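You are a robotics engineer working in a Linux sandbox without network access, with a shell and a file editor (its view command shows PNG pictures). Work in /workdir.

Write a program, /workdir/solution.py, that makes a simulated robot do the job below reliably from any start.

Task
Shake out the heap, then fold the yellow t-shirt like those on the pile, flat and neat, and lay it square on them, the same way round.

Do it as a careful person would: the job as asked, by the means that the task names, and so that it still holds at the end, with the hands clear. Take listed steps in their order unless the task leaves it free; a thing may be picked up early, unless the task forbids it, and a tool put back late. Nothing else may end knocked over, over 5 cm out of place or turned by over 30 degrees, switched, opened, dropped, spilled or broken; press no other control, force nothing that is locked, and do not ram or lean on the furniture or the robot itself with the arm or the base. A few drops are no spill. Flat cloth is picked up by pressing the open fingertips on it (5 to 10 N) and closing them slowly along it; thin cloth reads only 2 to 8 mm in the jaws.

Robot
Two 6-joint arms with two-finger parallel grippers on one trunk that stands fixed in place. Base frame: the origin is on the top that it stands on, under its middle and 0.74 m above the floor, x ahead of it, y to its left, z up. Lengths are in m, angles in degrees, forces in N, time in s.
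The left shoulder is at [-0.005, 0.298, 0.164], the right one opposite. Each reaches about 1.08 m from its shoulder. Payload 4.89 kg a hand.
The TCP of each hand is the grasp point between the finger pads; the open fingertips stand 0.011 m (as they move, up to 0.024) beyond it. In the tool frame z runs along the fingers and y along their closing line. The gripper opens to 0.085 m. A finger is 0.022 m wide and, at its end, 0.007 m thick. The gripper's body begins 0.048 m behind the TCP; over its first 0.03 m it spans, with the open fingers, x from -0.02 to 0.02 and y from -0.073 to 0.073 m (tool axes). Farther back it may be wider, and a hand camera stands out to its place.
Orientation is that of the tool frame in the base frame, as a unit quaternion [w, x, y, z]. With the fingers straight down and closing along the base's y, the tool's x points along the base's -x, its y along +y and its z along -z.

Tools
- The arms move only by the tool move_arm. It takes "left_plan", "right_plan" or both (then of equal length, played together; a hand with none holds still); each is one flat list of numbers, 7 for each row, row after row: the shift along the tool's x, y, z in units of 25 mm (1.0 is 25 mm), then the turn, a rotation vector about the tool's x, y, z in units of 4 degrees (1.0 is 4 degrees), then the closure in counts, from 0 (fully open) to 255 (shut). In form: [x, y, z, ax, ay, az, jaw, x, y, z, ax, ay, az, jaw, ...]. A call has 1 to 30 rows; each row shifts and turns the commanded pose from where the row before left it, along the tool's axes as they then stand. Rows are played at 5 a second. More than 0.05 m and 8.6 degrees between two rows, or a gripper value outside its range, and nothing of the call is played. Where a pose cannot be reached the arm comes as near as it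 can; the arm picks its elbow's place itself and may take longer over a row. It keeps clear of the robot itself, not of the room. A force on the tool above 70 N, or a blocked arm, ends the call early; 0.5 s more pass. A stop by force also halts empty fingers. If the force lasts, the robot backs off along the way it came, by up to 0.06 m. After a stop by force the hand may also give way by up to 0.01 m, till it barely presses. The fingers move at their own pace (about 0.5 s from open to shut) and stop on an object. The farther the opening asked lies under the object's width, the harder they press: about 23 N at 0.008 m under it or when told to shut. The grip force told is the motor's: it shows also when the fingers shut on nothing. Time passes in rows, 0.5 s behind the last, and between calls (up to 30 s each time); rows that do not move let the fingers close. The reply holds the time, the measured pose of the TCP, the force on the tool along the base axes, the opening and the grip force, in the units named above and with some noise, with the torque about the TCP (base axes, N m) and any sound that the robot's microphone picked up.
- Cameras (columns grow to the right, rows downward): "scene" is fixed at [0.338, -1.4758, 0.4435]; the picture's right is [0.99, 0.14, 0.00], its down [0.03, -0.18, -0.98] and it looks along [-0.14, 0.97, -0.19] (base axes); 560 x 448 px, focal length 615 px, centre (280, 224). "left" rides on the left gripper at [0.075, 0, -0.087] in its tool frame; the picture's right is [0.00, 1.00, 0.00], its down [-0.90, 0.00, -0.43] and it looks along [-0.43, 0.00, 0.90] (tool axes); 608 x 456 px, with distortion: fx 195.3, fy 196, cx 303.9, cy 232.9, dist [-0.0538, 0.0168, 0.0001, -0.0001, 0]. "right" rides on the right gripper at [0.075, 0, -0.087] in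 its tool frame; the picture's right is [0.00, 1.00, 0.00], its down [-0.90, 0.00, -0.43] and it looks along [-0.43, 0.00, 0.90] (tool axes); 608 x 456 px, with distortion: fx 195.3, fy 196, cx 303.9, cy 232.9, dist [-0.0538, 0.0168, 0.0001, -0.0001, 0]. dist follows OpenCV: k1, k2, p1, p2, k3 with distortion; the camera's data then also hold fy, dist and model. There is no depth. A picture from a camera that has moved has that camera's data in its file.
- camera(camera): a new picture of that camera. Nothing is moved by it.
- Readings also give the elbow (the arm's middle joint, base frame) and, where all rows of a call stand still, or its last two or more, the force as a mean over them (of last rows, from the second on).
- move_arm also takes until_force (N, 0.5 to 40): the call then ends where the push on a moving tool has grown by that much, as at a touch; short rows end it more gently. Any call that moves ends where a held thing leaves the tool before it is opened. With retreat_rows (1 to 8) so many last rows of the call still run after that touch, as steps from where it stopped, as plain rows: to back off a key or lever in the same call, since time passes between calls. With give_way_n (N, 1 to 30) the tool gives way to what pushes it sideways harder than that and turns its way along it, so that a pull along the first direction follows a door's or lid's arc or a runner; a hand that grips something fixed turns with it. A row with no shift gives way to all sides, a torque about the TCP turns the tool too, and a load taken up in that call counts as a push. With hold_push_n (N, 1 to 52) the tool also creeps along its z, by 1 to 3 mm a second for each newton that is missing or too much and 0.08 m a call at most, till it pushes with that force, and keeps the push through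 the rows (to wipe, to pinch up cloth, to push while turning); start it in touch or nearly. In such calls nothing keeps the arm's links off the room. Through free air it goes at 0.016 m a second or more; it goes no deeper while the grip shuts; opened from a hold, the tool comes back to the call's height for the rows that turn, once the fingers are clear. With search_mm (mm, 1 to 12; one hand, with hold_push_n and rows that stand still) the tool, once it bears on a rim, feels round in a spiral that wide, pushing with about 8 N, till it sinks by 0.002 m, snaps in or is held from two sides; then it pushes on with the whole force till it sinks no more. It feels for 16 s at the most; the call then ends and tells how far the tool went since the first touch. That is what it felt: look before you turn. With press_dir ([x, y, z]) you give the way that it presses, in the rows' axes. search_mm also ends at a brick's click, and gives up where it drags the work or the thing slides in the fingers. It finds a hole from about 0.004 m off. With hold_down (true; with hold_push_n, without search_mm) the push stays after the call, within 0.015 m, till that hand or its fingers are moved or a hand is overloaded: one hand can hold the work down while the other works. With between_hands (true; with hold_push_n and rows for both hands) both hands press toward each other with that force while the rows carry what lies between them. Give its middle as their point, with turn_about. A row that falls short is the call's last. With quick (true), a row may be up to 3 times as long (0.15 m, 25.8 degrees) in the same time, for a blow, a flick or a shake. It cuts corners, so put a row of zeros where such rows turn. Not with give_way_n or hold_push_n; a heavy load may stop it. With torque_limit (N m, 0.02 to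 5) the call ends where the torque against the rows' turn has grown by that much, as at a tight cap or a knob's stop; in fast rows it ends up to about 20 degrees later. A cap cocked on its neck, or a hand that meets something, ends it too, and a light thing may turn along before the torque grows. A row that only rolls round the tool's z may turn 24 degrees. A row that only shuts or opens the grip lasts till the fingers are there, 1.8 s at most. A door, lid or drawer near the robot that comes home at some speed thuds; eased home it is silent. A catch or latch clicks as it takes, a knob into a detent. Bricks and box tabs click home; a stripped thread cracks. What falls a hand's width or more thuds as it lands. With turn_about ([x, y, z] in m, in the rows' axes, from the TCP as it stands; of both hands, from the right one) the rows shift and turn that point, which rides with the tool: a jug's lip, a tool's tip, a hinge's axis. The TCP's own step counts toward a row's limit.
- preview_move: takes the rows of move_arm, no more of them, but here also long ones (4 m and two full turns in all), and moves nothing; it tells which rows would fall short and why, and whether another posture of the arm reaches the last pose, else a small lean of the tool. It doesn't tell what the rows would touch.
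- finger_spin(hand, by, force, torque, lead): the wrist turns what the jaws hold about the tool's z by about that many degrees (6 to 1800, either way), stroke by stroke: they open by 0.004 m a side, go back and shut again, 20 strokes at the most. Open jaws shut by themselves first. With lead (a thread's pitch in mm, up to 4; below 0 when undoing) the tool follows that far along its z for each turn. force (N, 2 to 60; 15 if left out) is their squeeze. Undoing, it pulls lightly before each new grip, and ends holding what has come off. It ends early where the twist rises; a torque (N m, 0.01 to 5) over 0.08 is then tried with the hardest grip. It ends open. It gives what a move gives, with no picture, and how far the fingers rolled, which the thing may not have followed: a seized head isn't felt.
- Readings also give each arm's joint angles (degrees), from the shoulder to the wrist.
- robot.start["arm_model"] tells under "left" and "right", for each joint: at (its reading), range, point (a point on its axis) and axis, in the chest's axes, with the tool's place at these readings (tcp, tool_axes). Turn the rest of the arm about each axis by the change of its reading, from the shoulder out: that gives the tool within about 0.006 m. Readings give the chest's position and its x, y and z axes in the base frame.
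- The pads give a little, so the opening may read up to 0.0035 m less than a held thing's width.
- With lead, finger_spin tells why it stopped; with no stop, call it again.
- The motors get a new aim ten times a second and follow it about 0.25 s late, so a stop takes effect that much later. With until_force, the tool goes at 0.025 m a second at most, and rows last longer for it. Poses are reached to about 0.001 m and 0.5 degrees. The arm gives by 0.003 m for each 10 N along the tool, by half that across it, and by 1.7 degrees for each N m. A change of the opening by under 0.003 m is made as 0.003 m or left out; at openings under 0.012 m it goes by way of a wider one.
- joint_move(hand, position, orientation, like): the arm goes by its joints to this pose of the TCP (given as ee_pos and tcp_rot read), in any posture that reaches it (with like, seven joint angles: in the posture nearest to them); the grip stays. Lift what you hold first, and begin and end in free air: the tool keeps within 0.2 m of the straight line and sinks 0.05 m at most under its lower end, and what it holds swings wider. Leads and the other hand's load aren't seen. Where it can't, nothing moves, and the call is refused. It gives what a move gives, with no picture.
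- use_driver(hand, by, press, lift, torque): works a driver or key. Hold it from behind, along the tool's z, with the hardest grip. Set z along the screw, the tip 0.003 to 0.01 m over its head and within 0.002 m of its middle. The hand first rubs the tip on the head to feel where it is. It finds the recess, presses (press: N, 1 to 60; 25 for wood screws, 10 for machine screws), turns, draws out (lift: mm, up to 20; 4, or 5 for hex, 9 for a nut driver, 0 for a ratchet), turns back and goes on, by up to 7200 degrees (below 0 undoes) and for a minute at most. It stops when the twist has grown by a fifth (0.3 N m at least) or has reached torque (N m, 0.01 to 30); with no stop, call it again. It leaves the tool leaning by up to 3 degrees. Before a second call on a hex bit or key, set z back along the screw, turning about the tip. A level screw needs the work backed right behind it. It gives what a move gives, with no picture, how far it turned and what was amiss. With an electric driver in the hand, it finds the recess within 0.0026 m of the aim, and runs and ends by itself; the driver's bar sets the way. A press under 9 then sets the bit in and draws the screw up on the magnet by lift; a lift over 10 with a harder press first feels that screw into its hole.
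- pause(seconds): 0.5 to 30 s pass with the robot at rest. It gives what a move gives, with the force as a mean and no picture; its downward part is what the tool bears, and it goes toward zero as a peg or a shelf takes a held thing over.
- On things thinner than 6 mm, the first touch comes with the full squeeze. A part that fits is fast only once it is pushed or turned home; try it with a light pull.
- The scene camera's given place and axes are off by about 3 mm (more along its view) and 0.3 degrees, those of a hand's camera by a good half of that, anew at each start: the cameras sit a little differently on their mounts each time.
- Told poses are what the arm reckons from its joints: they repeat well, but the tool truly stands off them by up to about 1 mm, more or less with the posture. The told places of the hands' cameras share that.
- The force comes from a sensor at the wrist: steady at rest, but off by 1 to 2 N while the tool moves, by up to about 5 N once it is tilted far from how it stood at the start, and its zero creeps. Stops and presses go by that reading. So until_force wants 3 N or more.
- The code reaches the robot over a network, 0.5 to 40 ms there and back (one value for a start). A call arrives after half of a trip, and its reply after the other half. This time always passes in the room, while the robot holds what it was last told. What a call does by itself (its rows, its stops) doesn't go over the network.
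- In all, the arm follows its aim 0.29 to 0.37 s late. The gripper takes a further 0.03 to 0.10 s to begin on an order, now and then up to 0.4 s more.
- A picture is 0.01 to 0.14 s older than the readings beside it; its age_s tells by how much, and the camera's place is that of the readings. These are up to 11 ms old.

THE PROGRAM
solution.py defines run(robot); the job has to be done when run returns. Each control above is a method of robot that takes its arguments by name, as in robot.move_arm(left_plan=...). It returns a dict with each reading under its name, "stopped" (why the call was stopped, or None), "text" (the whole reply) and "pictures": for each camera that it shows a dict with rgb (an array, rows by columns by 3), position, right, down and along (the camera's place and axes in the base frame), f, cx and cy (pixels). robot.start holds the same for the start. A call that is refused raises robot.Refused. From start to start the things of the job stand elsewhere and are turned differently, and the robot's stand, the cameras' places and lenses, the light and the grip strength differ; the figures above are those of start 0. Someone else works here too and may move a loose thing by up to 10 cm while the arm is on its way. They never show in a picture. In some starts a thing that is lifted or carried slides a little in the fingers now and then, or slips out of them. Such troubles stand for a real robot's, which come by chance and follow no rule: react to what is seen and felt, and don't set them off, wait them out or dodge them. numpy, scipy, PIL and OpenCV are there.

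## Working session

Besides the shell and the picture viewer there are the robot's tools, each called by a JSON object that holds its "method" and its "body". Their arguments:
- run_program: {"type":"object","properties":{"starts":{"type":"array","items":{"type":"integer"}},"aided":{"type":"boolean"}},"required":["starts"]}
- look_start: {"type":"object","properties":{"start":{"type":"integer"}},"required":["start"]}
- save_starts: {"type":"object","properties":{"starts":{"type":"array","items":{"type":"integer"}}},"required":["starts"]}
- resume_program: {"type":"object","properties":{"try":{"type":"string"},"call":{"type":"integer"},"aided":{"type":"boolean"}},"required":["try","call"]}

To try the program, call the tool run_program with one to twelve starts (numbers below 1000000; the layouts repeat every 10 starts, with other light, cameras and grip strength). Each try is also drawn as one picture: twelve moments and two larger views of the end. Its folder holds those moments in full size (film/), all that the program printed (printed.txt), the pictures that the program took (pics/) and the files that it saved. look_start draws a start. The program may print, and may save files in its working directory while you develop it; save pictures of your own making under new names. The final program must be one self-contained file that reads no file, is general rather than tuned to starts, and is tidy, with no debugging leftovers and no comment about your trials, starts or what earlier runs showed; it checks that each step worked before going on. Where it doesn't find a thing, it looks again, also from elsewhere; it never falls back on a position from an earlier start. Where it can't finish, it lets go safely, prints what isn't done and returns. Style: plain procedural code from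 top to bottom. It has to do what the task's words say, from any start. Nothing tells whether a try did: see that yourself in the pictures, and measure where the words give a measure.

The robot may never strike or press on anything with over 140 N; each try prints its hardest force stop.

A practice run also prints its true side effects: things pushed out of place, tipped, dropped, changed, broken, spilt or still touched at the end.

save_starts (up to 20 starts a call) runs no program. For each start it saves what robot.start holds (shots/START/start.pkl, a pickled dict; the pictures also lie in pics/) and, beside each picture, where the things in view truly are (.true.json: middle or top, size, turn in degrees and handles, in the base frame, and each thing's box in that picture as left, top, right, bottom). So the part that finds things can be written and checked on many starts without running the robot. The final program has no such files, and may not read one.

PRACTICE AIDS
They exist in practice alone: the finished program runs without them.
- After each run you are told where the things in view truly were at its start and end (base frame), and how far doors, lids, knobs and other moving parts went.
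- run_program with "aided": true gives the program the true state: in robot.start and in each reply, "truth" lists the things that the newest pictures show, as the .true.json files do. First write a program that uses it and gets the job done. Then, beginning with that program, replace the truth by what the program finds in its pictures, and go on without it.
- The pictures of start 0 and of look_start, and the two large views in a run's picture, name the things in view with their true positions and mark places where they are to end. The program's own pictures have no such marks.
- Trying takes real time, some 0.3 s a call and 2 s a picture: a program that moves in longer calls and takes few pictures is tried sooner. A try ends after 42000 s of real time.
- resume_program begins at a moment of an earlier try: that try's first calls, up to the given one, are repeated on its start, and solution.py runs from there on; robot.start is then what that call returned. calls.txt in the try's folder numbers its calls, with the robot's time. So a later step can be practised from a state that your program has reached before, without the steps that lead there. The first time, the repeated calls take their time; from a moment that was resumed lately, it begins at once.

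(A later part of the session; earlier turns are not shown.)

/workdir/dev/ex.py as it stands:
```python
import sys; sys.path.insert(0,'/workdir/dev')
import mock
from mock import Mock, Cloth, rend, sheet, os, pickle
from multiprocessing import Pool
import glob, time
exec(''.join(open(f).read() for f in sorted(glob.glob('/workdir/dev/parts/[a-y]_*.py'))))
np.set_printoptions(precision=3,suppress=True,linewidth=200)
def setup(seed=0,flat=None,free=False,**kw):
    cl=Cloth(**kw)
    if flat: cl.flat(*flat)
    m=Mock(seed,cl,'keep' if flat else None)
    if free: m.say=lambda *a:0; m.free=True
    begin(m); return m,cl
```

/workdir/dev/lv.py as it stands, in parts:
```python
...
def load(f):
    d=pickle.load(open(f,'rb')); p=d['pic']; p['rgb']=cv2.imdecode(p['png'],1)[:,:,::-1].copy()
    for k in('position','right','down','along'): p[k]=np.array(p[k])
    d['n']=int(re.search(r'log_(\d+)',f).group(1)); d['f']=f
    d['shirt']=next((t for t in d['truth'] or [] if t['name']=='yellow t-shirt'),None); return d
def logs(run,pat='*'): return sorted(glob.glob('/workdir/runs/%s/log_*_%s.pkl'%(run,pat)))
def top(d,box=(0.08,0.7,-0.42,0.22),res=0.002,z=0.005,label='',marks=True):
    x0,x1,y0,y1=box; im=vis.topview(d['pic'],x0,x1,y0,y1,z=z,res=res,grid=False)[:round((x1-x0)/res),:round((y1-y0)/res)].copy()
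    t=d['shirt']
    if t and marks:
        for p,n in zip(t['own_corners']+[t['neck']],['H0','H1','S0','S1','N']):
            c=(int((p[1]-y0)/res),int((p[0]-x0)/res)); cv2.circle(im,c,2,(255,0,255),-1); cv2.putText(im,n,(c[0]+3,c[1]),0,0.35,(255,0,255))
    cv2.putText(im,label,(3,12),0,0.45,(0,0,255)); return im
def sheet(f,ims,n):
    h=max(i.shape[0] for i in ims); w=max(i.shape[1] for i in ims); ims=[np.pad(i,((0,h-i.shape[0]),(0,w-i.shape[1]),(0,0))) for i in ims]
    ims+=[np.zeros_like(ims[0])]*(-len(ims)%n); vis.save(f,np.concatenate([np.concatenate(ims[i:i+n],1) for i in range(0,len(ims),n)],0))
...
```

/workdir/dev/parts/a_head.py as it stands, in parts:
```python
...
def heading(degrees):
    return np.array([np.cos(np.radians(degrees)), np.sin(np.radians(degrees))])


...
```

View /tmp/c.png

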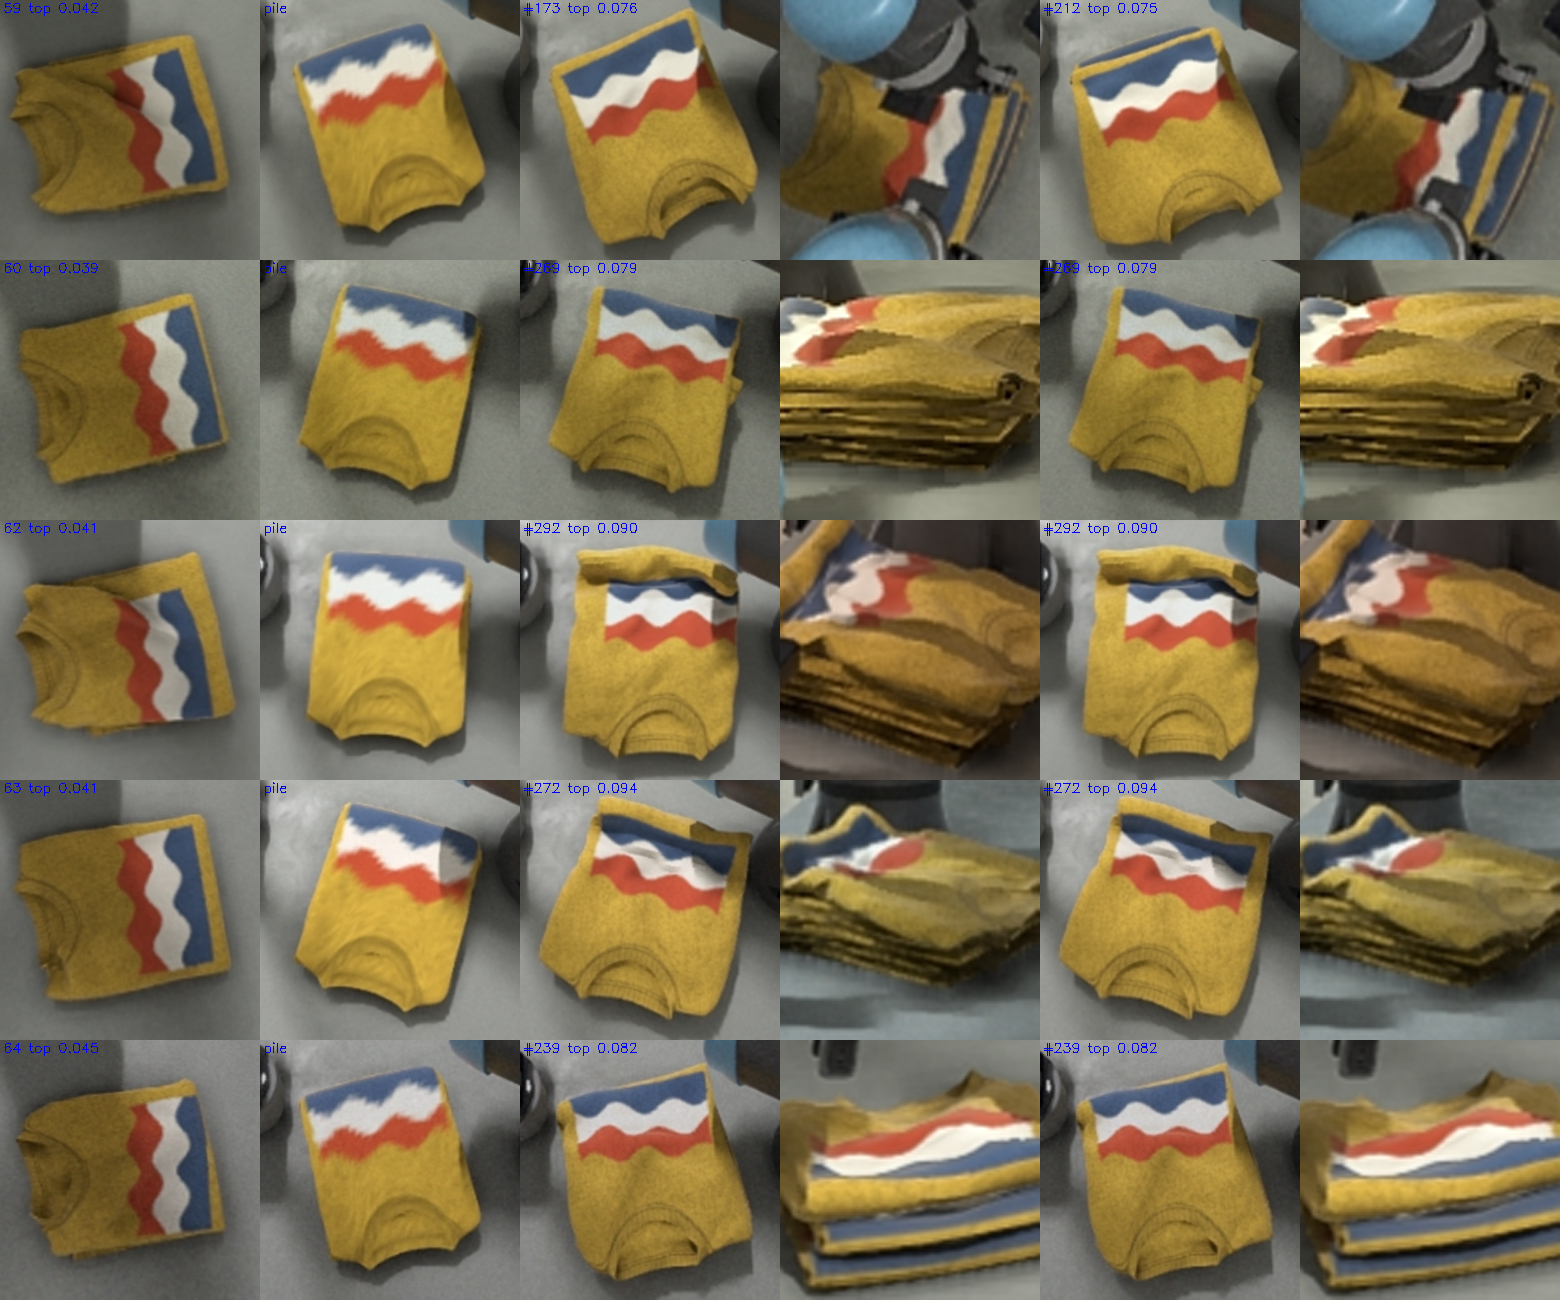

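View /workdir/runs/014_start62/film.png

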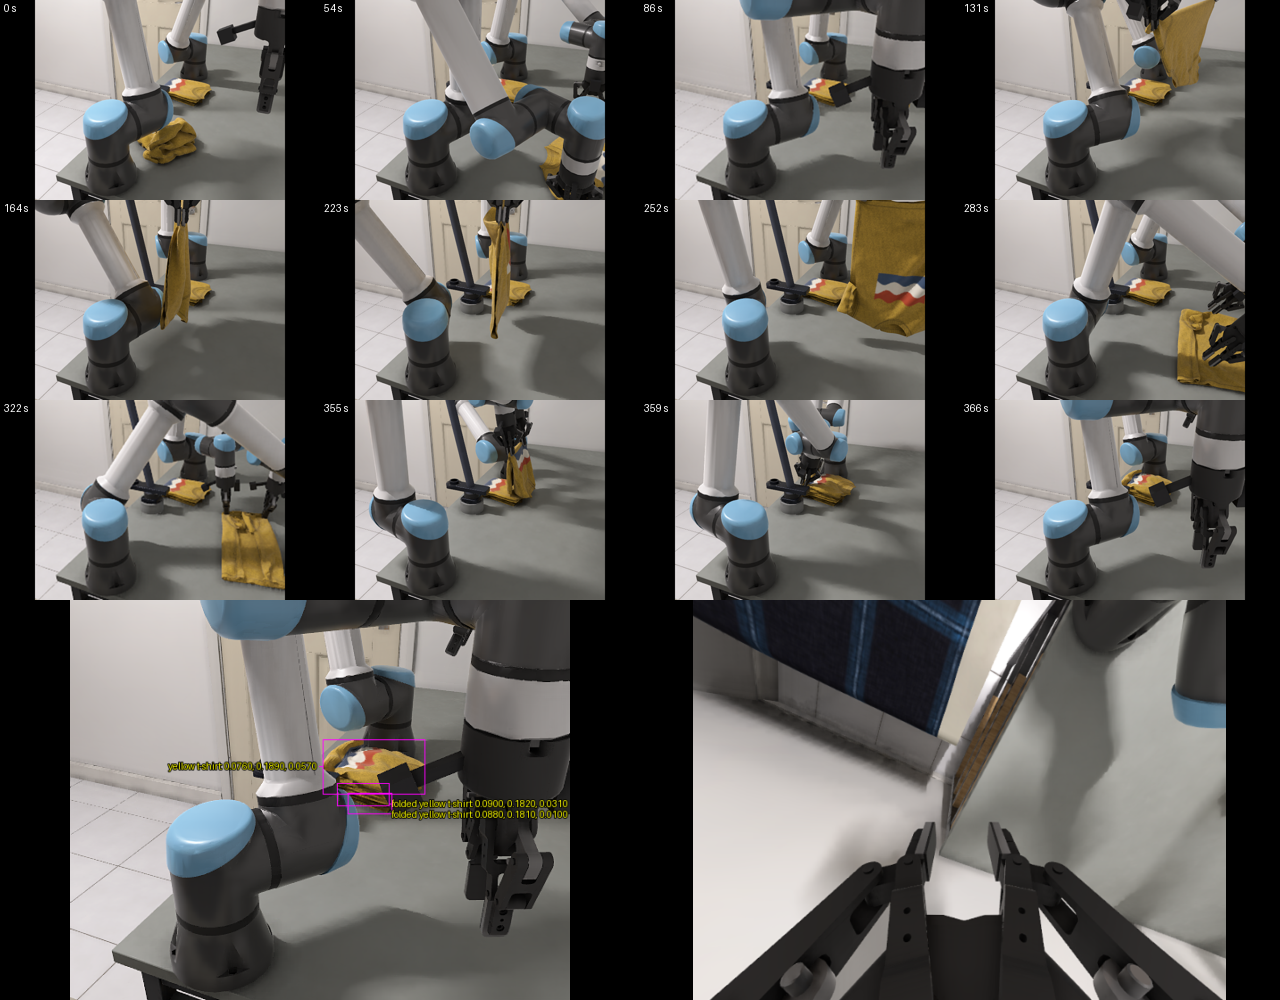

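```bash
cd /workdir/runs; ls 014_start62/film; tail -12 014_start62/calls.txt | cut -c1-300; tail -22 014_start62/trace.txt | cut -c1-260; grep -n "LINK_RADII\|radius\|0\.09" /workdir/dev/geo*.py | head -20
```

```text
00_0s.png
01_54s.png
02_86s.png
03_131s.png
04_164s.png
05_223s.png
06_252s.png
07_283s.png
08_322s.png
09_355s.png
10_359s.png
11_366s.png
283 359.5 s move_arm
284 359.5 s camera
285 359.5 s camera
286 359.6 s camera
287 361.8 s move_arm
288 361.8 s camera
289 361.9 s camera
290 362.0 s camera
291 365.3 s move_arm
292 365.3 s camera
293 365.7 s camera
294 365.8 s camera
 343.8  9596 #258     take/pinch 1 | l [0.4903, -0.1188, 0.0284] F [-0.7, -1.2, 2.2] 0.0551 | r [0.3488, -0.146, 0.0286] F [-0.2, 0.2, 4.1] 0.0559 stopped in row 1 (right hand): the force on the tool changed by as much as was asked; the commanded pose now lies
 346.1  9718 #260     take/pinch 6 | l [0.4906, -0.1198, 0.0324] F [-0.3, -1.7, 8.2] 0.0080 | r [0.3494, -0.1465, 0.0327] F [-0.9, 0.6, 8.3] 0.0080
 351.0  9924 #262     stack 21 | l [0.2516, 0.2439, 0.2811] F [0.2, -0.4, 0.5] 0.0072 | r [0.2411, 0.0977, 0.2819] F [-0.3, 0.6, 0.1] 0.0068
 351.0  9939 #266    pile now {'heading': -4.865, 'back': [-0.016, 0.194], 'length': 0.216, 'width': 0.179, 'centre': [0.091, 0.185], 'ragged': 0.001, 'fill': 0.945}
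 352.9  9999 #267     stack 3 | l [0.2339, 0.2443, 0.2559] F [1.0, -0.5, 1.0] 0.0072 | r [0.2247, 0.0988, 0.2568] F [0.1, 0.8, 0.2] 0.0068
 354.7 10061 #271     stack 5 | l [0.1339, 0.2535, 0.2448] F [0.2, -1.7, 0.9] 0.0072 | r [0.1247, 0.1078, 0.2453] F [0.5, 0.9, 0.5] 0.0068
 356.4 10111 #275     stack 4 | l [0.0639, 0.2568, 0.1941] F [0.9, -1.4, 1.0] 0.0072 | r [0.0554, 0.1127, 0.1945] F [-0.1, 0.3, -0.2] 0.0068
 358.1 10170 #279     stack 4 | l [0.0251, 0.2588, 0.1352] F [0.4, -2.1, 1.6] 0.0072 | r [0.02, 0.1142, 0.1361] F [0.6, -0.1, 0.8] 0.0068
 359.5 10222 #283     stack 3 | l [0.0114, 0.2548, 0.0825] F [1.6, -2.3, 4.3] 0.0072 | r [0.0118, 0.1158, 0.0831] F [1.0, -1.0, 2.8] 0.0065
 361.8 10297 #287     stack/let_go 6 | l [0.0032, 0.2426, 0.1685] F [1.0, -1.8, 0.6] 0.0232 | r [0.0238, 0.109, 0.1704] F [1.1, -1.8, 0.4] 0.0224
 365.3 10343 #292    truth {'name': 'yellow t-shirt', 'centre': [0.076, 0.189, 0.057], 'top_z': 0.09, 'own_corners': [[0.128, 0.217, 0.048], [0.124, 0.135, 0.052], [0.124, 0.177, 0.046], [0.091, 0.208, 0.048]], 'lies_open': 0.29, 'neck': [0.209, 0.191, 0.043]}
 365.3 10343 #292    truth {'name': 'folded yellow t-shirt', 'centre': [0.09, 0.182, 0.031], 'size': [0.189, 0.229, 0.021], 'yaw': -95.0, 'tilt': 0, 'foot_top_z': [0.021, 0.042]}
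 365.3 10343 #292    truth {'name': 'folded yellow t-shirt', 'centre': [0.088, 0.181, 0.01], 'size': [0.189, 0.229, 0.021], 'yaw': -98.0, 'tilt': 0, 'foot_top_z': [-0.002, 0.022]}
 365.3 10344 #292 SQUARE
 365.3 10344 #292    on pile ({'heading': 0.092, 'back': [-0.029, 0.193], 'length': 0.228, 'width': 0.183, 'centre': [0.085, 0.194], 'ragged': 0.006, 'fill': 0.945}, 'together', {'heading': -3.367, 'back': [-0.024, 0.194], 'length': 0.239, 'width': 0.194, 'cen
 365.3 10353 #293    truth {'name': 'yellow t-shirt', 'centre': [0.076, 0.189, 0.057], 'top_z': 0.09, 'own_corners': [[0.128, 0.217, 0.048], [0.124, 0.135, 0.052], [0.124, 0.177, 0.046], [0.091, 0.208, 0.048]], 'lies_open': 0.29, 'neck': [0.209, 0.191, 0.043]}
 365.3 10353 #293    truth {'name': 'folded yellow t-shirt', 'centre': [0.09, 0.182, 0.031], 'size': [0.189, 0.229, 0.021], 'yaw': -95.0, 'tilt': 0, 'foot_top_z': [0.021, 0.042]}
 365.3 10353 #293    truth {'name': 'folded yellow t-shirt', 'centre': [0.088, 0.181, 0.01], 'size': [0.189, 0.229, 0.021], 'yaw': -98.0, 'tilt': 0, 'foot_top_z': [-0.002, 0.022]}
 365.3 10356 #294    truth {'name': 'yellow t-shirt', 'centre': [0.076, 0.189, 0.057], 'top_z': 0.09, 'own_corners': [[0.128, 0.217, 0.048], [0.124, 0.135, 0.052], [0.124, 0.177, 0.046], [0.091, 0.208, 0.048]], 'lies_open': 0.29, 'neck': [0.209, 0.191, 0.043]}
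 365.3 10356 #294    truth {'name': 'folded yellow t-shirt', 'centre': [0.09, 0.182, 0.031], 'size': [0.189, 0.229, 0.021], 'yaw': -95.0, 'tilt': 0, 'foot_top_z': [0.021, 0.042]}
 365.3 10356 #294    truth {'name': 'folded yellow t-shirt', 'centre': [0.088, 0.181, 0.01], 'size': [0.189, 0.229, 0.021], 'yaw': -98.0, 'tilt': 0, 'foot_top_z': [-0.002, 0.022]}
 365.3 10356 #294 end
```

```bash
cd /workdir/dev; cat > v8.py <<'EOF'
from lv import *
import ex
ims=[]; keep=[]
for run in sys.argv[1:]:
    row=[]
    for f in logs(run,'look_*')[2:]:
        d=load(f)
        if d['pic']['position'][0]>0.3 and d['pic']['position'][1]<0.06 and d['pile'] and d['shirt'] and d['shirt']['lies_open']>0.36 and d['shirt']['top_z']<0.1:
            row.append(top(d,(0.08,0.7,-0.42,0.2),res=0.0028,label='%s #%d %.2f z%.3f'%(run[-2:],d['n'],d['shirt']['lies_open'],d['shirt']['top_z']))); keep.append(f)
    ims+=row
sheet('/tmp/a.png',ims,8); pickle.dump(keep,open('/tmp/keep.pkl','wb')); print(len(ims))
EOF
python v8.py 014_start5{4,5,6,7,8,9}
```

```text
40
```

View /tmp/a.png

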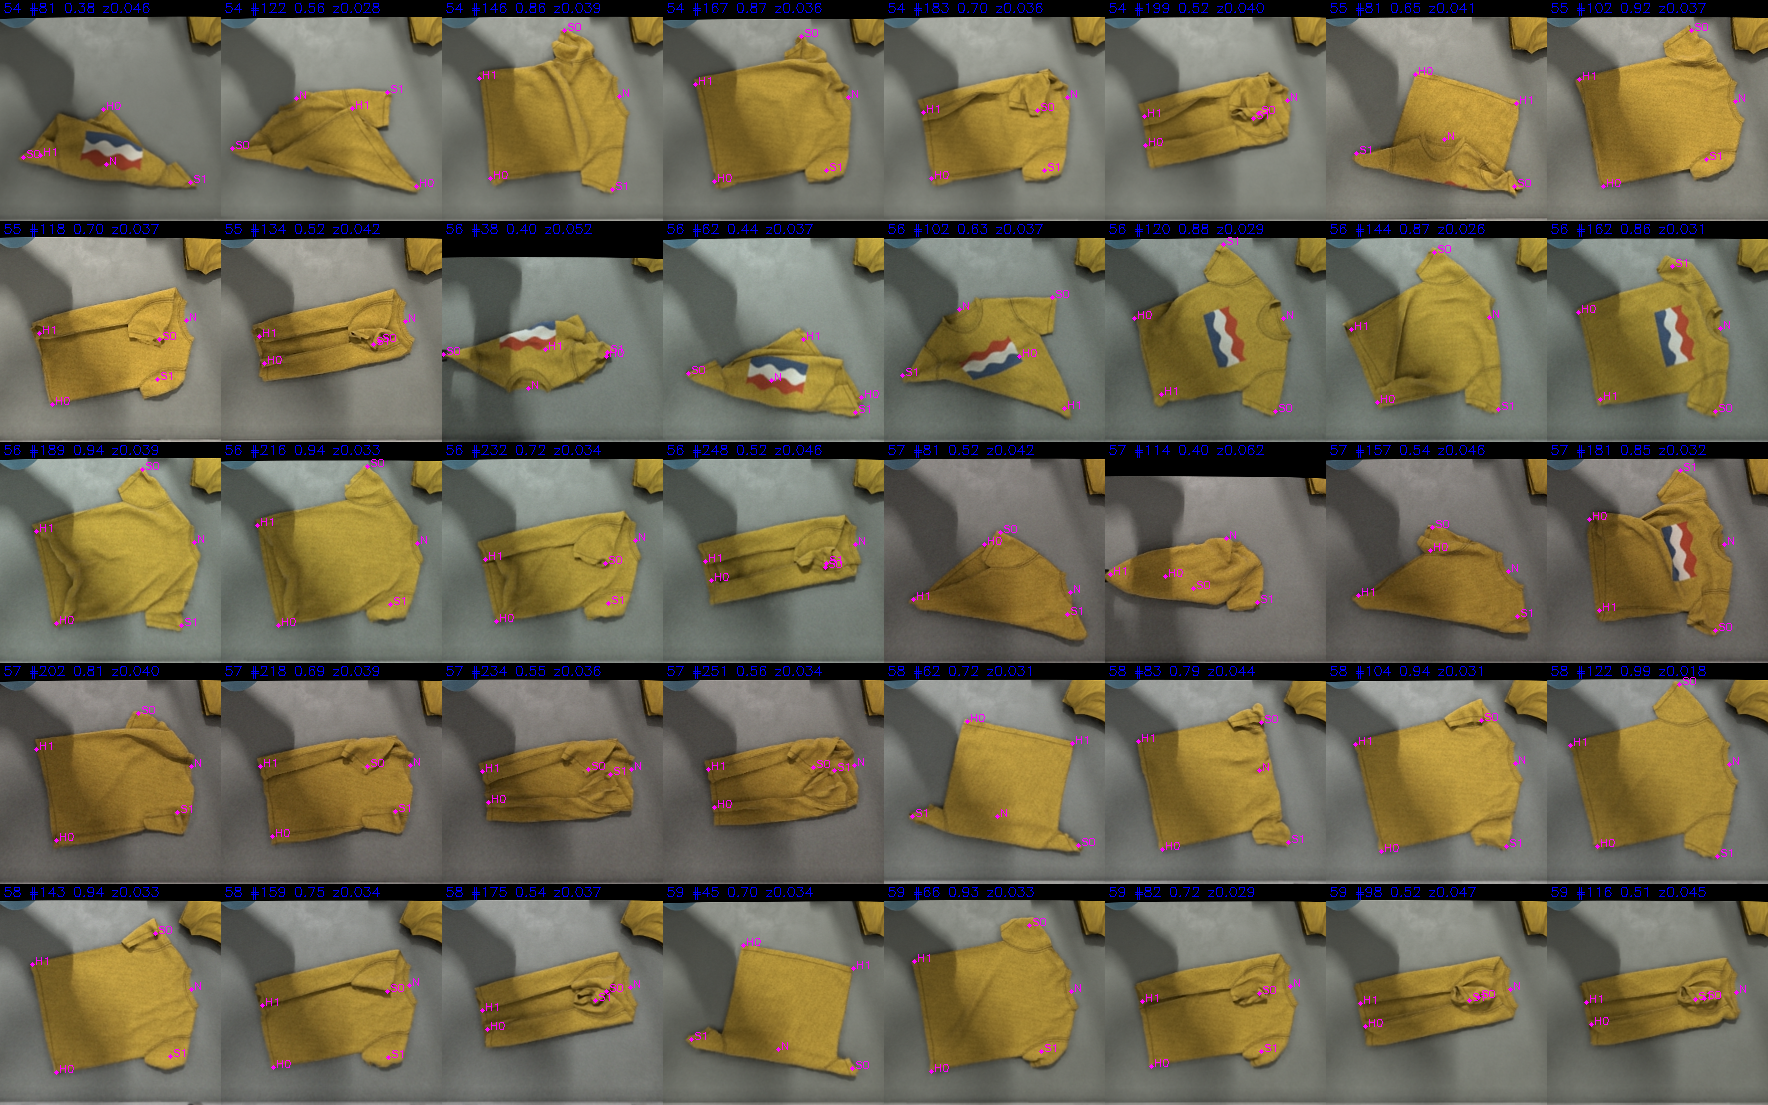

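```bash
cd /workdir/dev; python v8.py 014_start6{0,1,2,3,4,5}
```

```text
40
```

View /tmp/a.png

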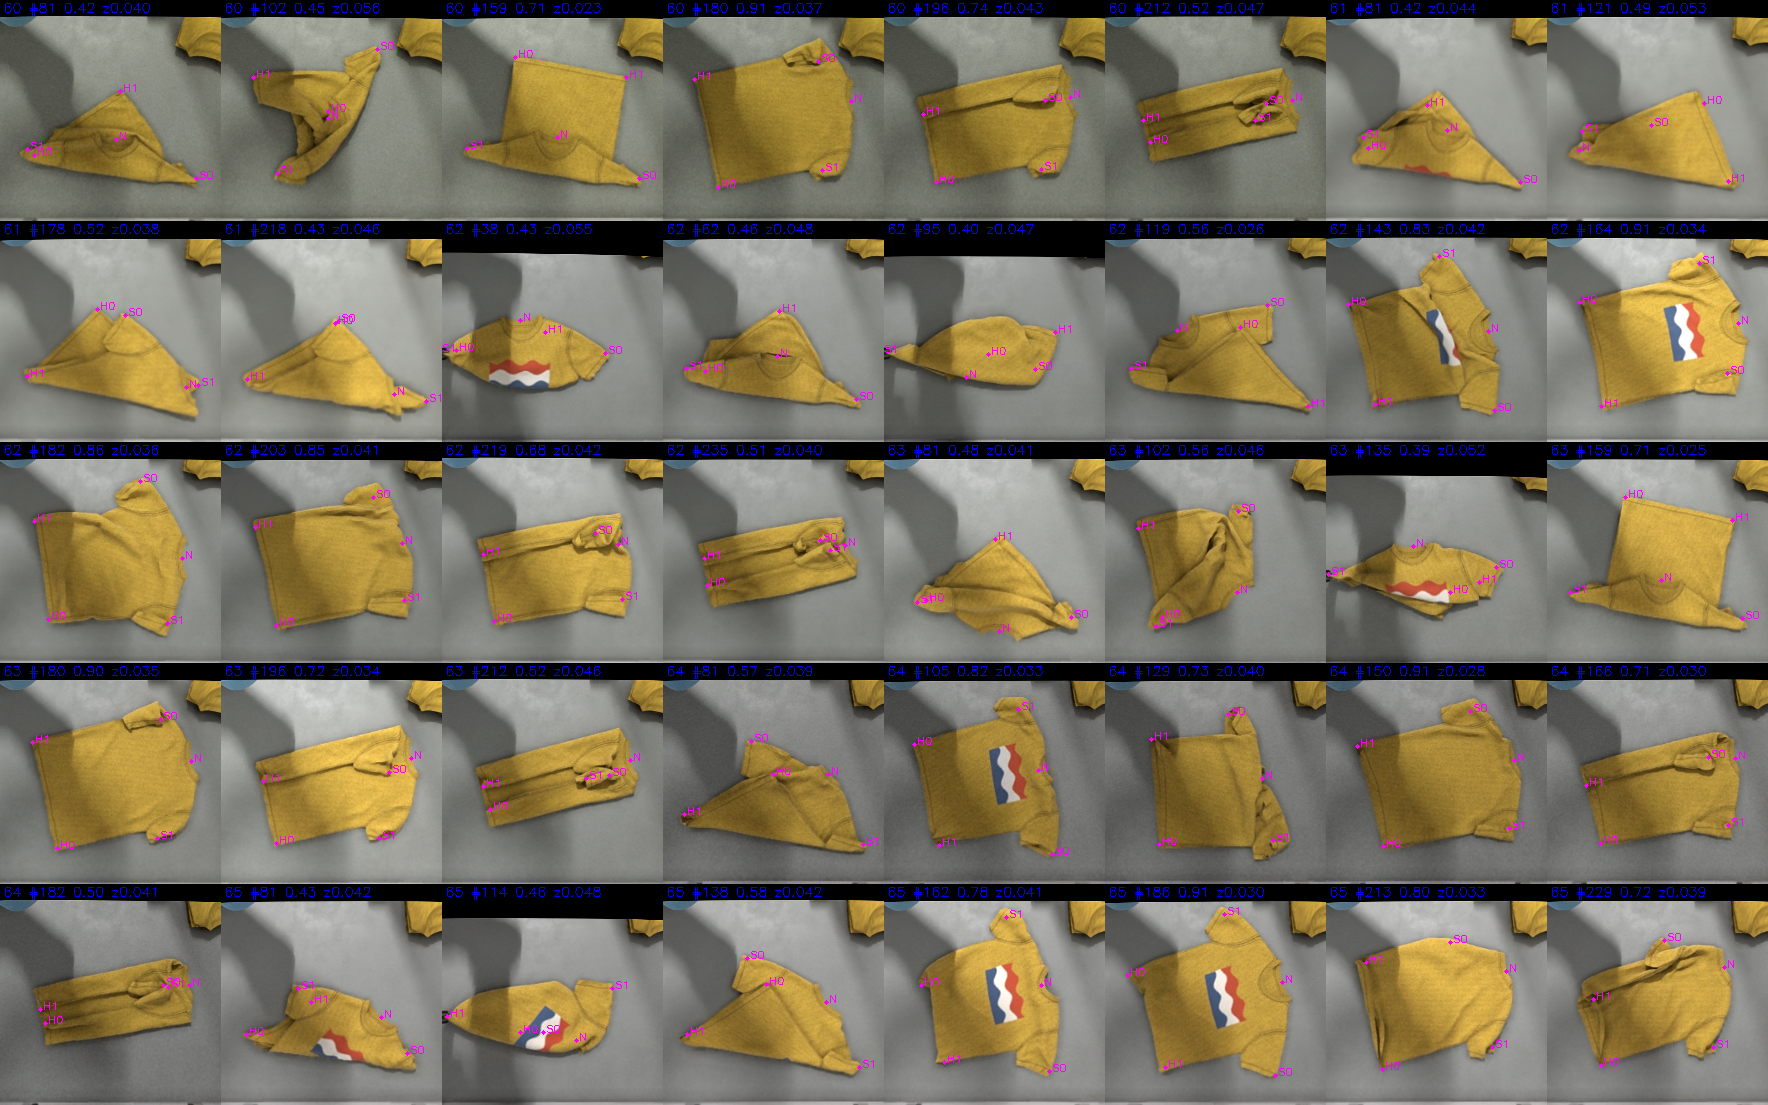

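```bash
cd /workdir/dev; ls /workdir/runs | sed -E 's/_start.*//' | sort | uniq -c; python - <<'EOF'
from lv import *
f=logs('014_start58','look_*')[-1]; d=load(f); print(d['truth'])
EOF
cat t23.py; cat t22.py; cat ex.py
```

```text
      1 002
      1 003
      2 004
      4 005
     12 006
     12 007
      6 008
      6 009
      1 010
     12 011
     12 012
     10 013
     12 014
[{'name': 'yellow t-shirt', 'centre': [0.148, 0.198, 0.054], 'corners': [[0.209, 0.059, 0.047], [0.279, 0.267, 0.034], [0.083, 0.314, 0.064], [0.028, 0.141, 0.045]], 'top_z': 0.078, 'own_corners': [[0.227, 0.215, 0.051], [0.202, 0.164, 0.064], [0.14, 0.14, 0.05], [0.217, 0.219, 0.052]], 'lies_open': 0.31, 'neck': [0.253, 0.151, 0.041]}, {'name': 'folded yellow t-shirt', 'centre': [0.147, 0.191, 0.031], 'size': [0.189, 0.229, 0.021], 'yaw': -111.0, 'tilt': 0, 'foot_top_z': [0.021, 0.042]}, {'name': 'folded yellow t-shirt', 'centre': [0.146, 0.198, 0.01], 'size': [0.189, 0.229, 0.021], 'yaw': -114.0, 'tilt': 0, 'foot_top_z': [-0.002, 0.022]}]
from lv import *
from ex import *
draw_pattern()
rim=state['rim']; body=rim[(rim[:,1]>0.21)|(abs(rim[:,0])<0.075)]
for f in pickle.load(open('/tmp/hem_%s.pkl'%sys.argv[1],'rb')):
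    d=load(f); state['pile']=d['pile']; sh=shirt_in(d['pic']); p0,e0=recognise(sh,[()])
    p,e=settle(p0,lambda t:sample(sh['distance'],place(t,body)))
    g=lambda pts:1000*sample(sh['distance'],place(p,pts))
    loc=(sh['outline']-p[:2])@np.array([heading(p[2]-90),-heading(p[2])]).T
    pl=(sh['points']-p[:2])@np.array([heading(p[2]-90),-heading(p[2])]).T
    print(f.split('/')[-2][-2:],'#%d'%d['n'],p.round(3),'all %4.1f body %4.1f max %3.0f'%(e0*1000,e*1000,abs(g(body)).max()),'neck',g([(-.09,.017),(-.055,0),(0,.016),(.055,0),(.09,.017)]).round().astype(int),'shoulder',g([(-.125,.033),(-.16,.05),(.125,.033),(.16,.05)]).round().astype(int),'tips %.0f %.0f'%(1000*loc[:,0].min(),1000*loc[:,0].max()),'sleeve area %.0f %.0f'%(1e4*(pl[:,0]<-0.165).sum()*CELL**2,1e4*(pl[:,0]>0.165).sum()*CELL**2),'area %.4f'%sh['area'])
from lv import *
from ex import heading,bearing,unit,finger_reach
for s in (45,46,48,50,52,53):
    run='012_start%d'%s; fs=logs(run,'*'); i=[k for k,f in enumerate(fs) if 'draw_onto' in f][0]
    tr={int(m.group(1)):l for l in open('/workdir/runs/%s/trace.txt'%run) for m in [re.search(r'#(\d+) .*F \[',l)] if m}
    seen=set(); print(run)
    for f in fs[i-2:]:
        d=load(f); t=d['shirt']
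        if not t or not any(k in f for k in ('x-draw','x-pinch','look')): continue
        n=max([k for k in tr if k<d['n']]); 
        if (n,'look' in f) in seen: continue
        seen.add((n,'look' in f))
        P=np.array([eval(x) for x in re.findall(r'[lr] (\[[^\]]*\])',tr[n])]); m=P.mean(0)-[0,0,0.024]
        H=np.array(t['own_corners'][:2]).mean(0); N=np.array(t['neck'])
        print('  ',f.split('/')[-1][4:-4].ljust(28),len(P),'tips',m.round(3),'hem',(H-m).round(3),'%.3f'%np.linalg.norm((H-m)),'neck',(N-m).round(3),'%.3f'%np.linalg.norm(N-m),'c',(t['centre']-m).round(3))
import sys; sys.path.insert(0,'/workdir/dev')
import mock
from mock import Mock, Cloth, rend, sheet, os, pickle
from multiprocessing import Pool
import glob, time
exec(''.join(open(f).read() for f in sorted(glob.glob('/workdir/dev/parts/[a-y]_*.py'))))
np.set_printoptions(precision=3,suppress=True,linewidth=200)
def setup(seed=0,flat=None,free=False,**kw):
    cl=Cloth(**kw)
    if flat: cl.flat(*flat)
    m=Mock(seed,cl,'keep' if flat else None)
    if free: m.say=lambda *a:0; m.free=True
    begin(m); return m,cl
```

```bash
cd /workdir/runs; for s in 55 57 59 58 60; do echo "== $s"; grep -n -A14 "fold_over \[\[0.[23][0-9]*, 0.0[5-9]" 014_start$s/trace.txt | grep -v truth | head -12 | cut -c1-250; done
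```

```text
== 55
84: 172.5  4949 #134 >> fold_over [[0.297, 0.056], [0.439, 0.087]] [[0.373, -0.329], [0.516, -0.299]] 32.0
85- 181.7  5005 #137     take/pinch 4 | l [0.2907, 0.0744, 0.0261] F [0.0, -1.4, 7.8] 0.0403 | r [0.4398, 0.1079, 0.0264] F [-1.4, -1.1, 9.5] 0.0403
86- 183.6  5078 #139     take/pinch 3 | l [0.2908, 0.074, 0.028] F [-0.1, -1.0, 7.7] 0.0012 | r [0.4407, 0.108, 0.0281] F [-0.2, -0.6, 9.6] 0.0017
87- 189.6  5304 #141     fold_over 22 | l [0.3682, -0.3375, 0.0458] F [0.1, -0.4, -0.2] 0.0012 | r [0.5213, -0.3095, 0.0414] F [-0.6, 0.8, -0.8] 0.0000
88- 189.6  5314 #144 fold_over TROUBLE the shirt slipped out of the right hand
89- 190.6  5352 #145     top 1 | l [0.3681, -0.3374, 0.0453] F [0.0, -0.5, -0.4] 0.0012
90- 192.8  5444 #147     let_go 6 | l [0.3627, -0.3448, 0.1343] F [0.0, -0.8, -0.3] 0.0171
92- 195.5  5500 #151    packet {'heading': -79.089, 'back': [0.402, -0.112], 'length': 0.213, 'width': 0.193, 'centre': [0.423, -0.217], 'ragged': 0.004, 'fill': 0.954} True
96- 197.9  5509 #153    pile {'heading': 10.008, 'back': [0.018, 0.156], 'length': 0.215, 'width': 0.18, 'centre': [0.124, 0.175], 'ragged': 0.001, 'fill': 0.944}
97- 197.9  5509 #153 >> stack
98- 205.0  5547 #156     take/pinch 3 | l [0.4753, -0.1078, 0.0543] F [-1.1, -1.1, 0.3] 0.0548 | r [0.3332, -0.1357, 0.0544] F [-0.2, -0.3, 0.4] 0.0548
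== 57
144: 294.1  9222 #234 >> fold_over [[0.31, 0.068], [0.477, 0.088]] [[0.351, -0.319], [0.518, -0.3]] 32.0
145- 300.6  9267 #237     take/pinch 4 | l [0.3066, 0.0866, 0.0248] F [0.1, 0.4, 6.9] 0.0408 | r [0.4775, 0.1086, 0.0266] F [-2.5, -2.2, 13.0] 0.0411
146- 306.9  9481 #239     take/pinch 3 | l [0.3069, 0.0864, 0.0269] F [0.6, -1.1, 7.3] 0.0047 | r [0.4784, 0.1086, 0.0288] F [-0.9, -2.9, 12.3] 0.0039
147- 308.2  9529 #241     fold_over 21 | l [0.3066, 0.0561, 0.1068] F [0.8, 0.5, -1.8] 0.0021 | r [0.4841, 0.0721, 0.1065] F [-0.8, -0.1, 0.4] 0.0000 stopped in row 4 (right hand): the held thing left the tool; the commanded pose is now the measured 
148- 308.2  9540 #244 fold_over TROUBLE the shirt slipped out of the right hand
149- 309.5  9577 #245     top 2 | l [0.3062, 0.0559, 0.053] F [0.9, 0.2, -1.0] 0.0021
150- 311.6  9624 #247     let_go 6 | l [0.2967, 0.0654, 0.1408] F [1.3, 0.4, -2.3] 0.0179
152- 315.3  9645 #251 LENIENT SIZE
153- 315.3  9645 #251    strip {'heading': 98.746, 'back': [0.445, -0.287], 'length': 0.411, 'width': 0.21, 'centre': [0.414, -0.084], 'ragged': 0.006, 'fill': 0.974} True
154- 315.3  9645 #251    flat None ['side', 'over']
155: 315.3  9645 #251 >> fold_over [[0.304, 0.07], [0.472, 0.096]] [[0.358, -0.315], [0.527, -0.29]] 32.0
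156- 322.6  9706 #254     take/pinch 4 | l [0.3004, 0.0894, 0.0252] F [-0.5, -0.9, 10.1] 0.0416 | r [0.4715, 0.1162, 0.0264] F [-2.0, -2.3, 10.6] 0.0408
== 59
64: 137.5  3806 #98  >> fold_over [[0.302, 0.055], [0.442, 0.082]] [[0.37, -0.331], [0.51, -0.304]] 32.0
65- 146.2  3856 #101     take/pinch 4 | l [0.2961, 0.0733, 0.0261] F [1.4, 0.2, 10.0] 0.0413 | r [0.4428, 0.1022, 0.0262] F [-1.7, -0.6, 11.1] 0.0408
66- 152.6  4100 #103     take/pinch 3 | l [0.2957, 0.073, 0.0286] F [0.6, -1.4, 10.8] 0.0032 | r [0.4441, 0.1023, 0.0282] F [1.9, -3.0, 11.3] 0.0065
67- 154.0  4156 #105     fold_over 21 | l [0.2942, 0.0473, 0.0947] F [0.6, 1.2, 0.7] 0.0000 | r [0.4546, 0.0716, 0.0943] F [0.9, -1.0, -0.2] 0.0020 stopped in row 4 (left hand): the held thing left the tool; the commanded pose is now the measured one
68- 154.0  4167 #108 fold_over TROUBLE the shirt slipped out of the left hand
69- 156.1  4233 #109     top 1 | r [0.4537, 0.0723, 0.051] F [1.4, -1.3, 1.0] 0.0020
70- 158.3  4301 #112     let_go 6 | r [0.4716, 0.0768, 0.1373] F [1.2, -1.0, 0.2] 0.0180
72- 161.2  4315 #116    strip {'heading': 100.366, 'back': [0.446, -0.311], 'length': 0.429, 'width': 0.184, 'centre': [0.407, -0.1], 'ragged': 0.003, 'fill': 0.982} True
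73- 161.2  4315 #116    flat None ['hem']
74: 161.2  4315 #116 >> fold_over [[0.304, 0.062], [0.446, 0.088]] [[0.37, -0.324], [0.511, -0.298]] 32.0
75- 169.3  4370 #119     take/pinch 4 | l [0.2983, 0.0812, 0.0257] F [0.1, 0.3, 9.6] 0.0413 | r [0.4466, 0.1088, 0.0262] F [-0.5, -0.6, 6.6] 0.0405
76- 175.7  4693 #121     take/pinch 3 | l [0.2985, 0.0808, 0.0281] F [0.9, -2.0, 11.6] 0.0067 | r [0.4474, 0.1085, 0.0281] F [0.7, -2.1, 8.0] 0.0040
== 58
108: 252.1  6906 #175 >> fold_over [[0.295, 0.062], [0.442, 0.095]] [[0.374, -0.317], [0.521, -0.285]] 32.0
109- 259.5  6971 #178     take/pinch 4 | l [0.2889, 0.0802, 0.0259] F [0.0, -1.3, 9.2] 0.0407 | r [0.4419, 0.1151, 0.0267] F [-1.0, -0.1, 9.3] 0.0403
110- 265.9  7247 #180     take/pinch 3 | l [0.2892, 0.0803, 0.0282] F [1.1, -1.5, 11.4] 0.0030 | r [0.4433, 0.1148, 0.0286] F [0.4, -1.7, 9.6] 0.0008
111- 267.8  7349 #182     take/pinch 1 | r [0.4414, 0.1151, 0.0398] F [0.4, 0.4, -0.6] 0.0004
112- 269.1  7424 #184     take/pinch 3 | r [0.4406, 0.1151, 0.022] F [-0.9, -1.0, 10.6] 0.0612
113- 275.3  7817 #186     take/pinch 3 | r [0.4418, 0.1153, 0.0281] F [0.9, 0.7, 11.5] 0.0053
114- 280.3  8122 #188     fold_over 21 | l [0.3701, -0.325, 0.0387] F [0.1, -0.9, 0.4] 0.0019 | r [0.5258, -0.2965, 0.0414] F [-0.4, 0.0, 0.5] 0.0042
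115- 282.4  8224 #192     fold_over/let_go 5 | l [0.3717, -0.348, 0.1005] F [1.2, -0.9, 0.1] 0.0179 | r [0.5322, -0.3262, 0.1018] F [-0.6, -0.6, 0.3] 0.0201
117- 284.9  8242 #197    packet {'heading': -81.252, 'back': [0.419, -0.1], 'length': 0.23, 'width': 0.196, 'centre': [0.437, -0.213], 'ragged': 0.004, 'fill': 0.946} True
121- 287.6  8257 #199    pile {'heading': -20.854, 'back': [0.047, 0.229], 'length': 0.213, 'width': 0.179, 'centre': [0.147, 0.191], 'ragged': 0.002, 'fill': 0.948}
122- 287.6  8257 #199 >> stack
== 60
133: 276.6  8358 #212 >> fold_over [[0.291, 0.062], [0.429, 0.093]] [[0.371, -0.317], [0.51, -0.286]] 32.0
134- 284.6  8428 #215     take/pinch 4 | l [0.426, 0.1115, 0.0255] F [-2.2, -1.2, 11.1] 0.0405 | r [0.2853, 0.0817, 0.026] F [0.1, -0.3, 7.8] 0.0408
135- 291.1  8736 #217     take/pinch 3 | l [0.427, 0.1118, 0.0276] F [-0.1, -2.4, 10.1] 0.0048 | r [0.2854, 0.0815, 0.0277] F [-0.8, -1.0, 7.5] 0.0015
136- 296.1  8928 #219     fold_over 22 | l [0.5075, -0.2917, 0.045] F [-0.9, -0.1, 0.3] 0.0009 | r [0.3699, -0.33, 0.042] F [0.9, 0.8, 0.2] 0.0015
137- 298.2  9012 #223     fold_over/let_go 5 | l [0.5094, -0.3142, 0.1063] F [-0.7, -0.4, -0.5] 0.0168 | r [0.3734, -0.3609, 0.103] F [0.9, 0.5, -0.3] 0.0177
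139- 302.0  9052 #228    packet {'heading': -76.908, 'back': [0.398, -0.117], 'length': 0.209, 'width': 0.182, 'centre': [0.422, -0.219], 'ragged': 0.007, 'fill': 0.961} True
143- 304.6  9062 #230    pile {'heading': -14.323, 'back': [0.046, 0.204], 'length': 0.214, 'width': 0.179, 'centre': [0.15, 0.178], 'ragged': 0.002, 'fill': 0.949}
144- 304.6  9062 #230 >> stack
145- 312.2  9111 #233     take/pinch 3 | l [0.4706, -0.1102, 0.0539] F [-1.2, -0.2, 0.3] 0.0552 | r [0.3311, -0.144, 0.0538] F [0.3, 0.0, 0.2] 0.0555
146- 314.3  9181 #235     take/pinch 1 | l [0.4712, -0.1109, 0.0286] F [-1.7, 0.4, 3.0] 0.0552 | r [0.3312, -0.1435, 0.0283] F [0.0, 0.1, 2.2] 0.0555 stopped in row 1 (left hand): the force on the tool changed by as much as was asked; the commanded p
147- 316.4  9290 #237     take/pinch 6 | l [0.4715, -0.1113, 0.0311] F [-2.5, 0.8, 7.0] 0.0084 | r [0.3316, -0.1432, 0.0315] F [1.5, 1.1, 8.5] 0.0087
```

```bash
cd /workdir/dev; cat > t30.py <<'EOF'
from lv import *
from ex import heading
np.set_printoptions(precision=0,suppress=True)
for run in sys.argv[1:]:
    fs=logs(run,'*'); ii=[k for k,f in enumerate(fs) if 'x-stack' in f]
    if not ii: continue
    L=[load(f) for f in fs[:ii[0]] if '_look_' in f]
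    pk=[d for d in L if d['pic']['position'][0]>0.3][-1]
    def rect(t):
        c=np.array(t['corners'])[:,:2]; return c
    c=rect(pk['shirt']); print(run[-2:],'table sides',1000*np.linalg.norm(c-np.roll(c,1,0),axis=1),'top',pk['shirt']['top_z'])
    pile=None
    for f in fs:
        if '_look_' not in f and '_end_' not in f: continue
        d=load(f)
        for t in d['truth'] or []:
            if t['name'].startswith('folded') and t['centre'][2]>0.02: pile=t
        if d['n']>load(fs[ii[0]])['n'] and d['shirt'] and '_look_' in f:
            t=d['shirt']; R=np.array([heading(pile['yaw']+90),heading(pile['yaw']+180)]).T; o=np.array(pile['centre'][:2])
            c=(np.array(t['corners'])[:,:2]-o)@R*1000; c=c[np.argsort(np.arctan2(c[:,1],c[:,0]))]
            print('   #%d'%d['n'],'corners BR FR FL BL',*c,'neck',(np.array(t['neck'][:2])-o)@R*1000,'centre',(np.array(t['centre'][:2])-o)@R*1000,'top',t['top_z'],'hem',*((np.array(t['own_corners'])[:2,:2]-o)@R*1000))
EOF
python t30.py 014_start{54,55,60,56,57,62,63,58,59,64}
```

```text
54 table sides [192. 168. 218. 189.] top 0.061
   #262 corners BR FR FL BL [ -90. -109.] [136. -69.] [118.  97.] [-97.  90.] neck [136. -17.] centre [-0. -6.] top 0.081 hem [43. 54.] [ 55. -50.]
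55 table sides [192. 184. 204. 184.] top 0.041
   #192 corners BR FR FL BL [-84. -92.] [ 101. -105.] [ 91. 113.] [-94.  88.] neck [105.   8.] centre [3. 4.] top 0.076 hem [99. 59.] [101. -24.]
   #231 corners BR FR FL BL [-58. -93.] [ 105. -122.] [125. 101.] [-72.  90.] neck [125.   5.] centre [31. -4.] top 0.076 hem [131.  54.] [132. -64.]
60 table sides [201. 178. 208. 175.] top 0.039
   #269 corners BR FR FL BL [-97. -91.] [ 93. -92.] [87. 99.] [-101.   83.] neck [98.  5.] centre [-7.  3.] top 0.079 hem [90. 25.] [ 87. -27.]
56 table sides [209. 158. 207. 180.] top 0.049
   #311 corners BR FR FL BL [-98. -85.] [  79. -103.] [105.  76.] [-101.   93.] neck [114. -15.] centre [-17.   4.] top 0.092 hem [32. 48.] [ 49. -16.]
57 table sides [185. 208. 212. 208.] top 0.04
   #308 corners BR FR FL BL [-108.  -94.] [ 99. -91.] [ 85. 108.] [-108.   96.] neck [119.   0.] centre [-22.  -1.] top 0.087 hem [13. 68.] [ 40. -55.]
62 table sides [202. 147. 235. 184.] top 0.041
   #292 corners BR FR FL BL [-99. -84.] [107. -88.] [100. 101.] [-97.  93.] neck [118.  19.] centre [-15.   6.] top 0.09 hem [35. 38.] [ 38. -44.]
63 table sides [211. 170. 216. 182.] top 0.041
   #272 corners BR FR FL BL [-97. -87.] [  95. -103.] [99. 99.] [-98.  88.] neck [109.   7.] centre [-15.   4.] top 0.094 hem [49. 46.] [ 50. -30.]
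58 table sides [201. 194. 222. 187.] top 0.037
   #238 corners BR FR FL BL [-93. -89.] [ 105. -101.] [ 96. 118.] [-104.   92.] neck [113.   1.] centre [-2.  7.] top 0.078 hem [66. 51.] [61. -5.]
   #240 corners BR FR FL BL [-93. -89.] [ 105. -101.] [ 96. 118.] [-104.   92.] neck [113.   1.] centre [-2.  7.] top 0.078 hem [66. 51.] [61. -5.]
59 table sides [207. 161. 207. 182.] top 0.042
   #173 corners BR FR FL BL [-98. -84.] [110. -91.] [ 96. 100.] [-111.   88.] neck [104.  27.] centre [-4.  4.] top 0.076 hem [69. 37.] [ 81. -20.]
   #212 corners BR FR FL BL [-80. -93.] [ 109. -118.] [117. 104.] [-84.  86.] neck [118.  12.] centre [18. -3.] top 0.075 hem [96. 19.] [103. -36.]
64 table sides [197. 161. 206. 175.] top 0.045
   #239 corners BR FR FL BL [-90. -87.] [107. -83.] [105. 102.] [-97.  89.] neck [118. -18.] centre [2. 3.] top 0.082 hem [83. 36.] [ 98. -16.]
```

```bash
cd /workdir/runs; for r in 012_start* 014_start*; do awk -v r=$r '/>> fold_over/{n++; printf "\n%s fold%s lean %s:", r, n, $NF} /take\/pinch (3|6) .* 0\.0[01][0-9][0-9]( |$)/ && f {s=""; for(i=1;i<=NF;i++) if($i ~ /^0\.0[0-9][0-9][0-9]$/) s=s" "$i; printf " pinch%s", s} / fold_over [0-9]+ \|/{s=""; for(i=1;i<=NF;i++) if($i ~ /^0\.0[0-9][0-9][0-9]$/) s=s" "$i; printf " -> end%s", s; f=0} />> fold_over/{f=1}' $r/trace.txt; done | grep -E "lean (32|30)" | cut -c1-200
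```

```text
012_start45 fold3 lean 32.0: pinch 0.0049 0.0021 pinch 0.0084 0.0077 pinch 0.0080 0.0007 pinch 0.0066
012_start46 fold3 lean 32.0: pinch 0.0028 0.0068 pinch 0.0080 0.0068
012_start48 fold3 lean 32.0: pinch 0.0056 0.0000 pinch 0.0053 pinch 0.0077 0.0080 pinch 0.0041
012_start50 fold5 lean 32.0: pinch 0.0000 0.0031 pinch 0.0031 pinch 0.0082 0.0070 pinch 0.0000 pinch 0.0020
012_start51 fold3 lean 32.0: pinch 0.0067 0.0032
012_start52 fold5 lean 32.0: pinch 0.0043 0.0060 pinch 0.0079 0.0089 pinch 0.0072 0.0065
012_start53 fold3 lean 32.0: pinch 0.0021 0.0053 pinch 0.0080 0.0076 pinch 0.0040
014_start54 fold3 lean 32.0: pinch 0.0020 0.0000 pinch 0.0065 -> end 0.0016 0.0040
014_start55 fold3 lean 32.0: pinch 0.0012 0.0017 -> end 0.0012 0.0000
014_start56 fold3 lean 32.0: pinch 0.0044 0.0000 pinch 0.0048 -> end 0.0021 0.0044
014_start57 fold3 lean 32.0: pinch 0.0047 0.0039 -> end 0.0021 0.0000
014_start57 fold4 lean 32.0: pinch 0.0047 0.0065 -> end 0.0029 0.0029
014_start58 fold3 lean 32.0: pinch 0.0030 0.0008 pinch 0.0053 -> end 0.0019 0.0042
014_start59 fold3 lean 32.0: pinch 0.0032 0.0065 -> end 0.0000 0.0020
014_start59 fold4 lean 32.0: pinch 0.0067 0.0040 -> end 0.0035 0.0020
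014_start60 fold3 lean 32.0: pinch 0.0048 0.0015 -> end 0.0009 0.0015
014_start62 fold3 lean 32.0: pinch 0.0068 0.0065 -> end 0.0030 0.0034
014_start63 fold3 lean 32.0: pinch 0.0008 0.0035 pinch 0.0073 -> end 0.0035 0.0015
014_start64 fold3 lean 32.0: pinch 0.0027 0.0044 -> end 0.0027 0.0020
```

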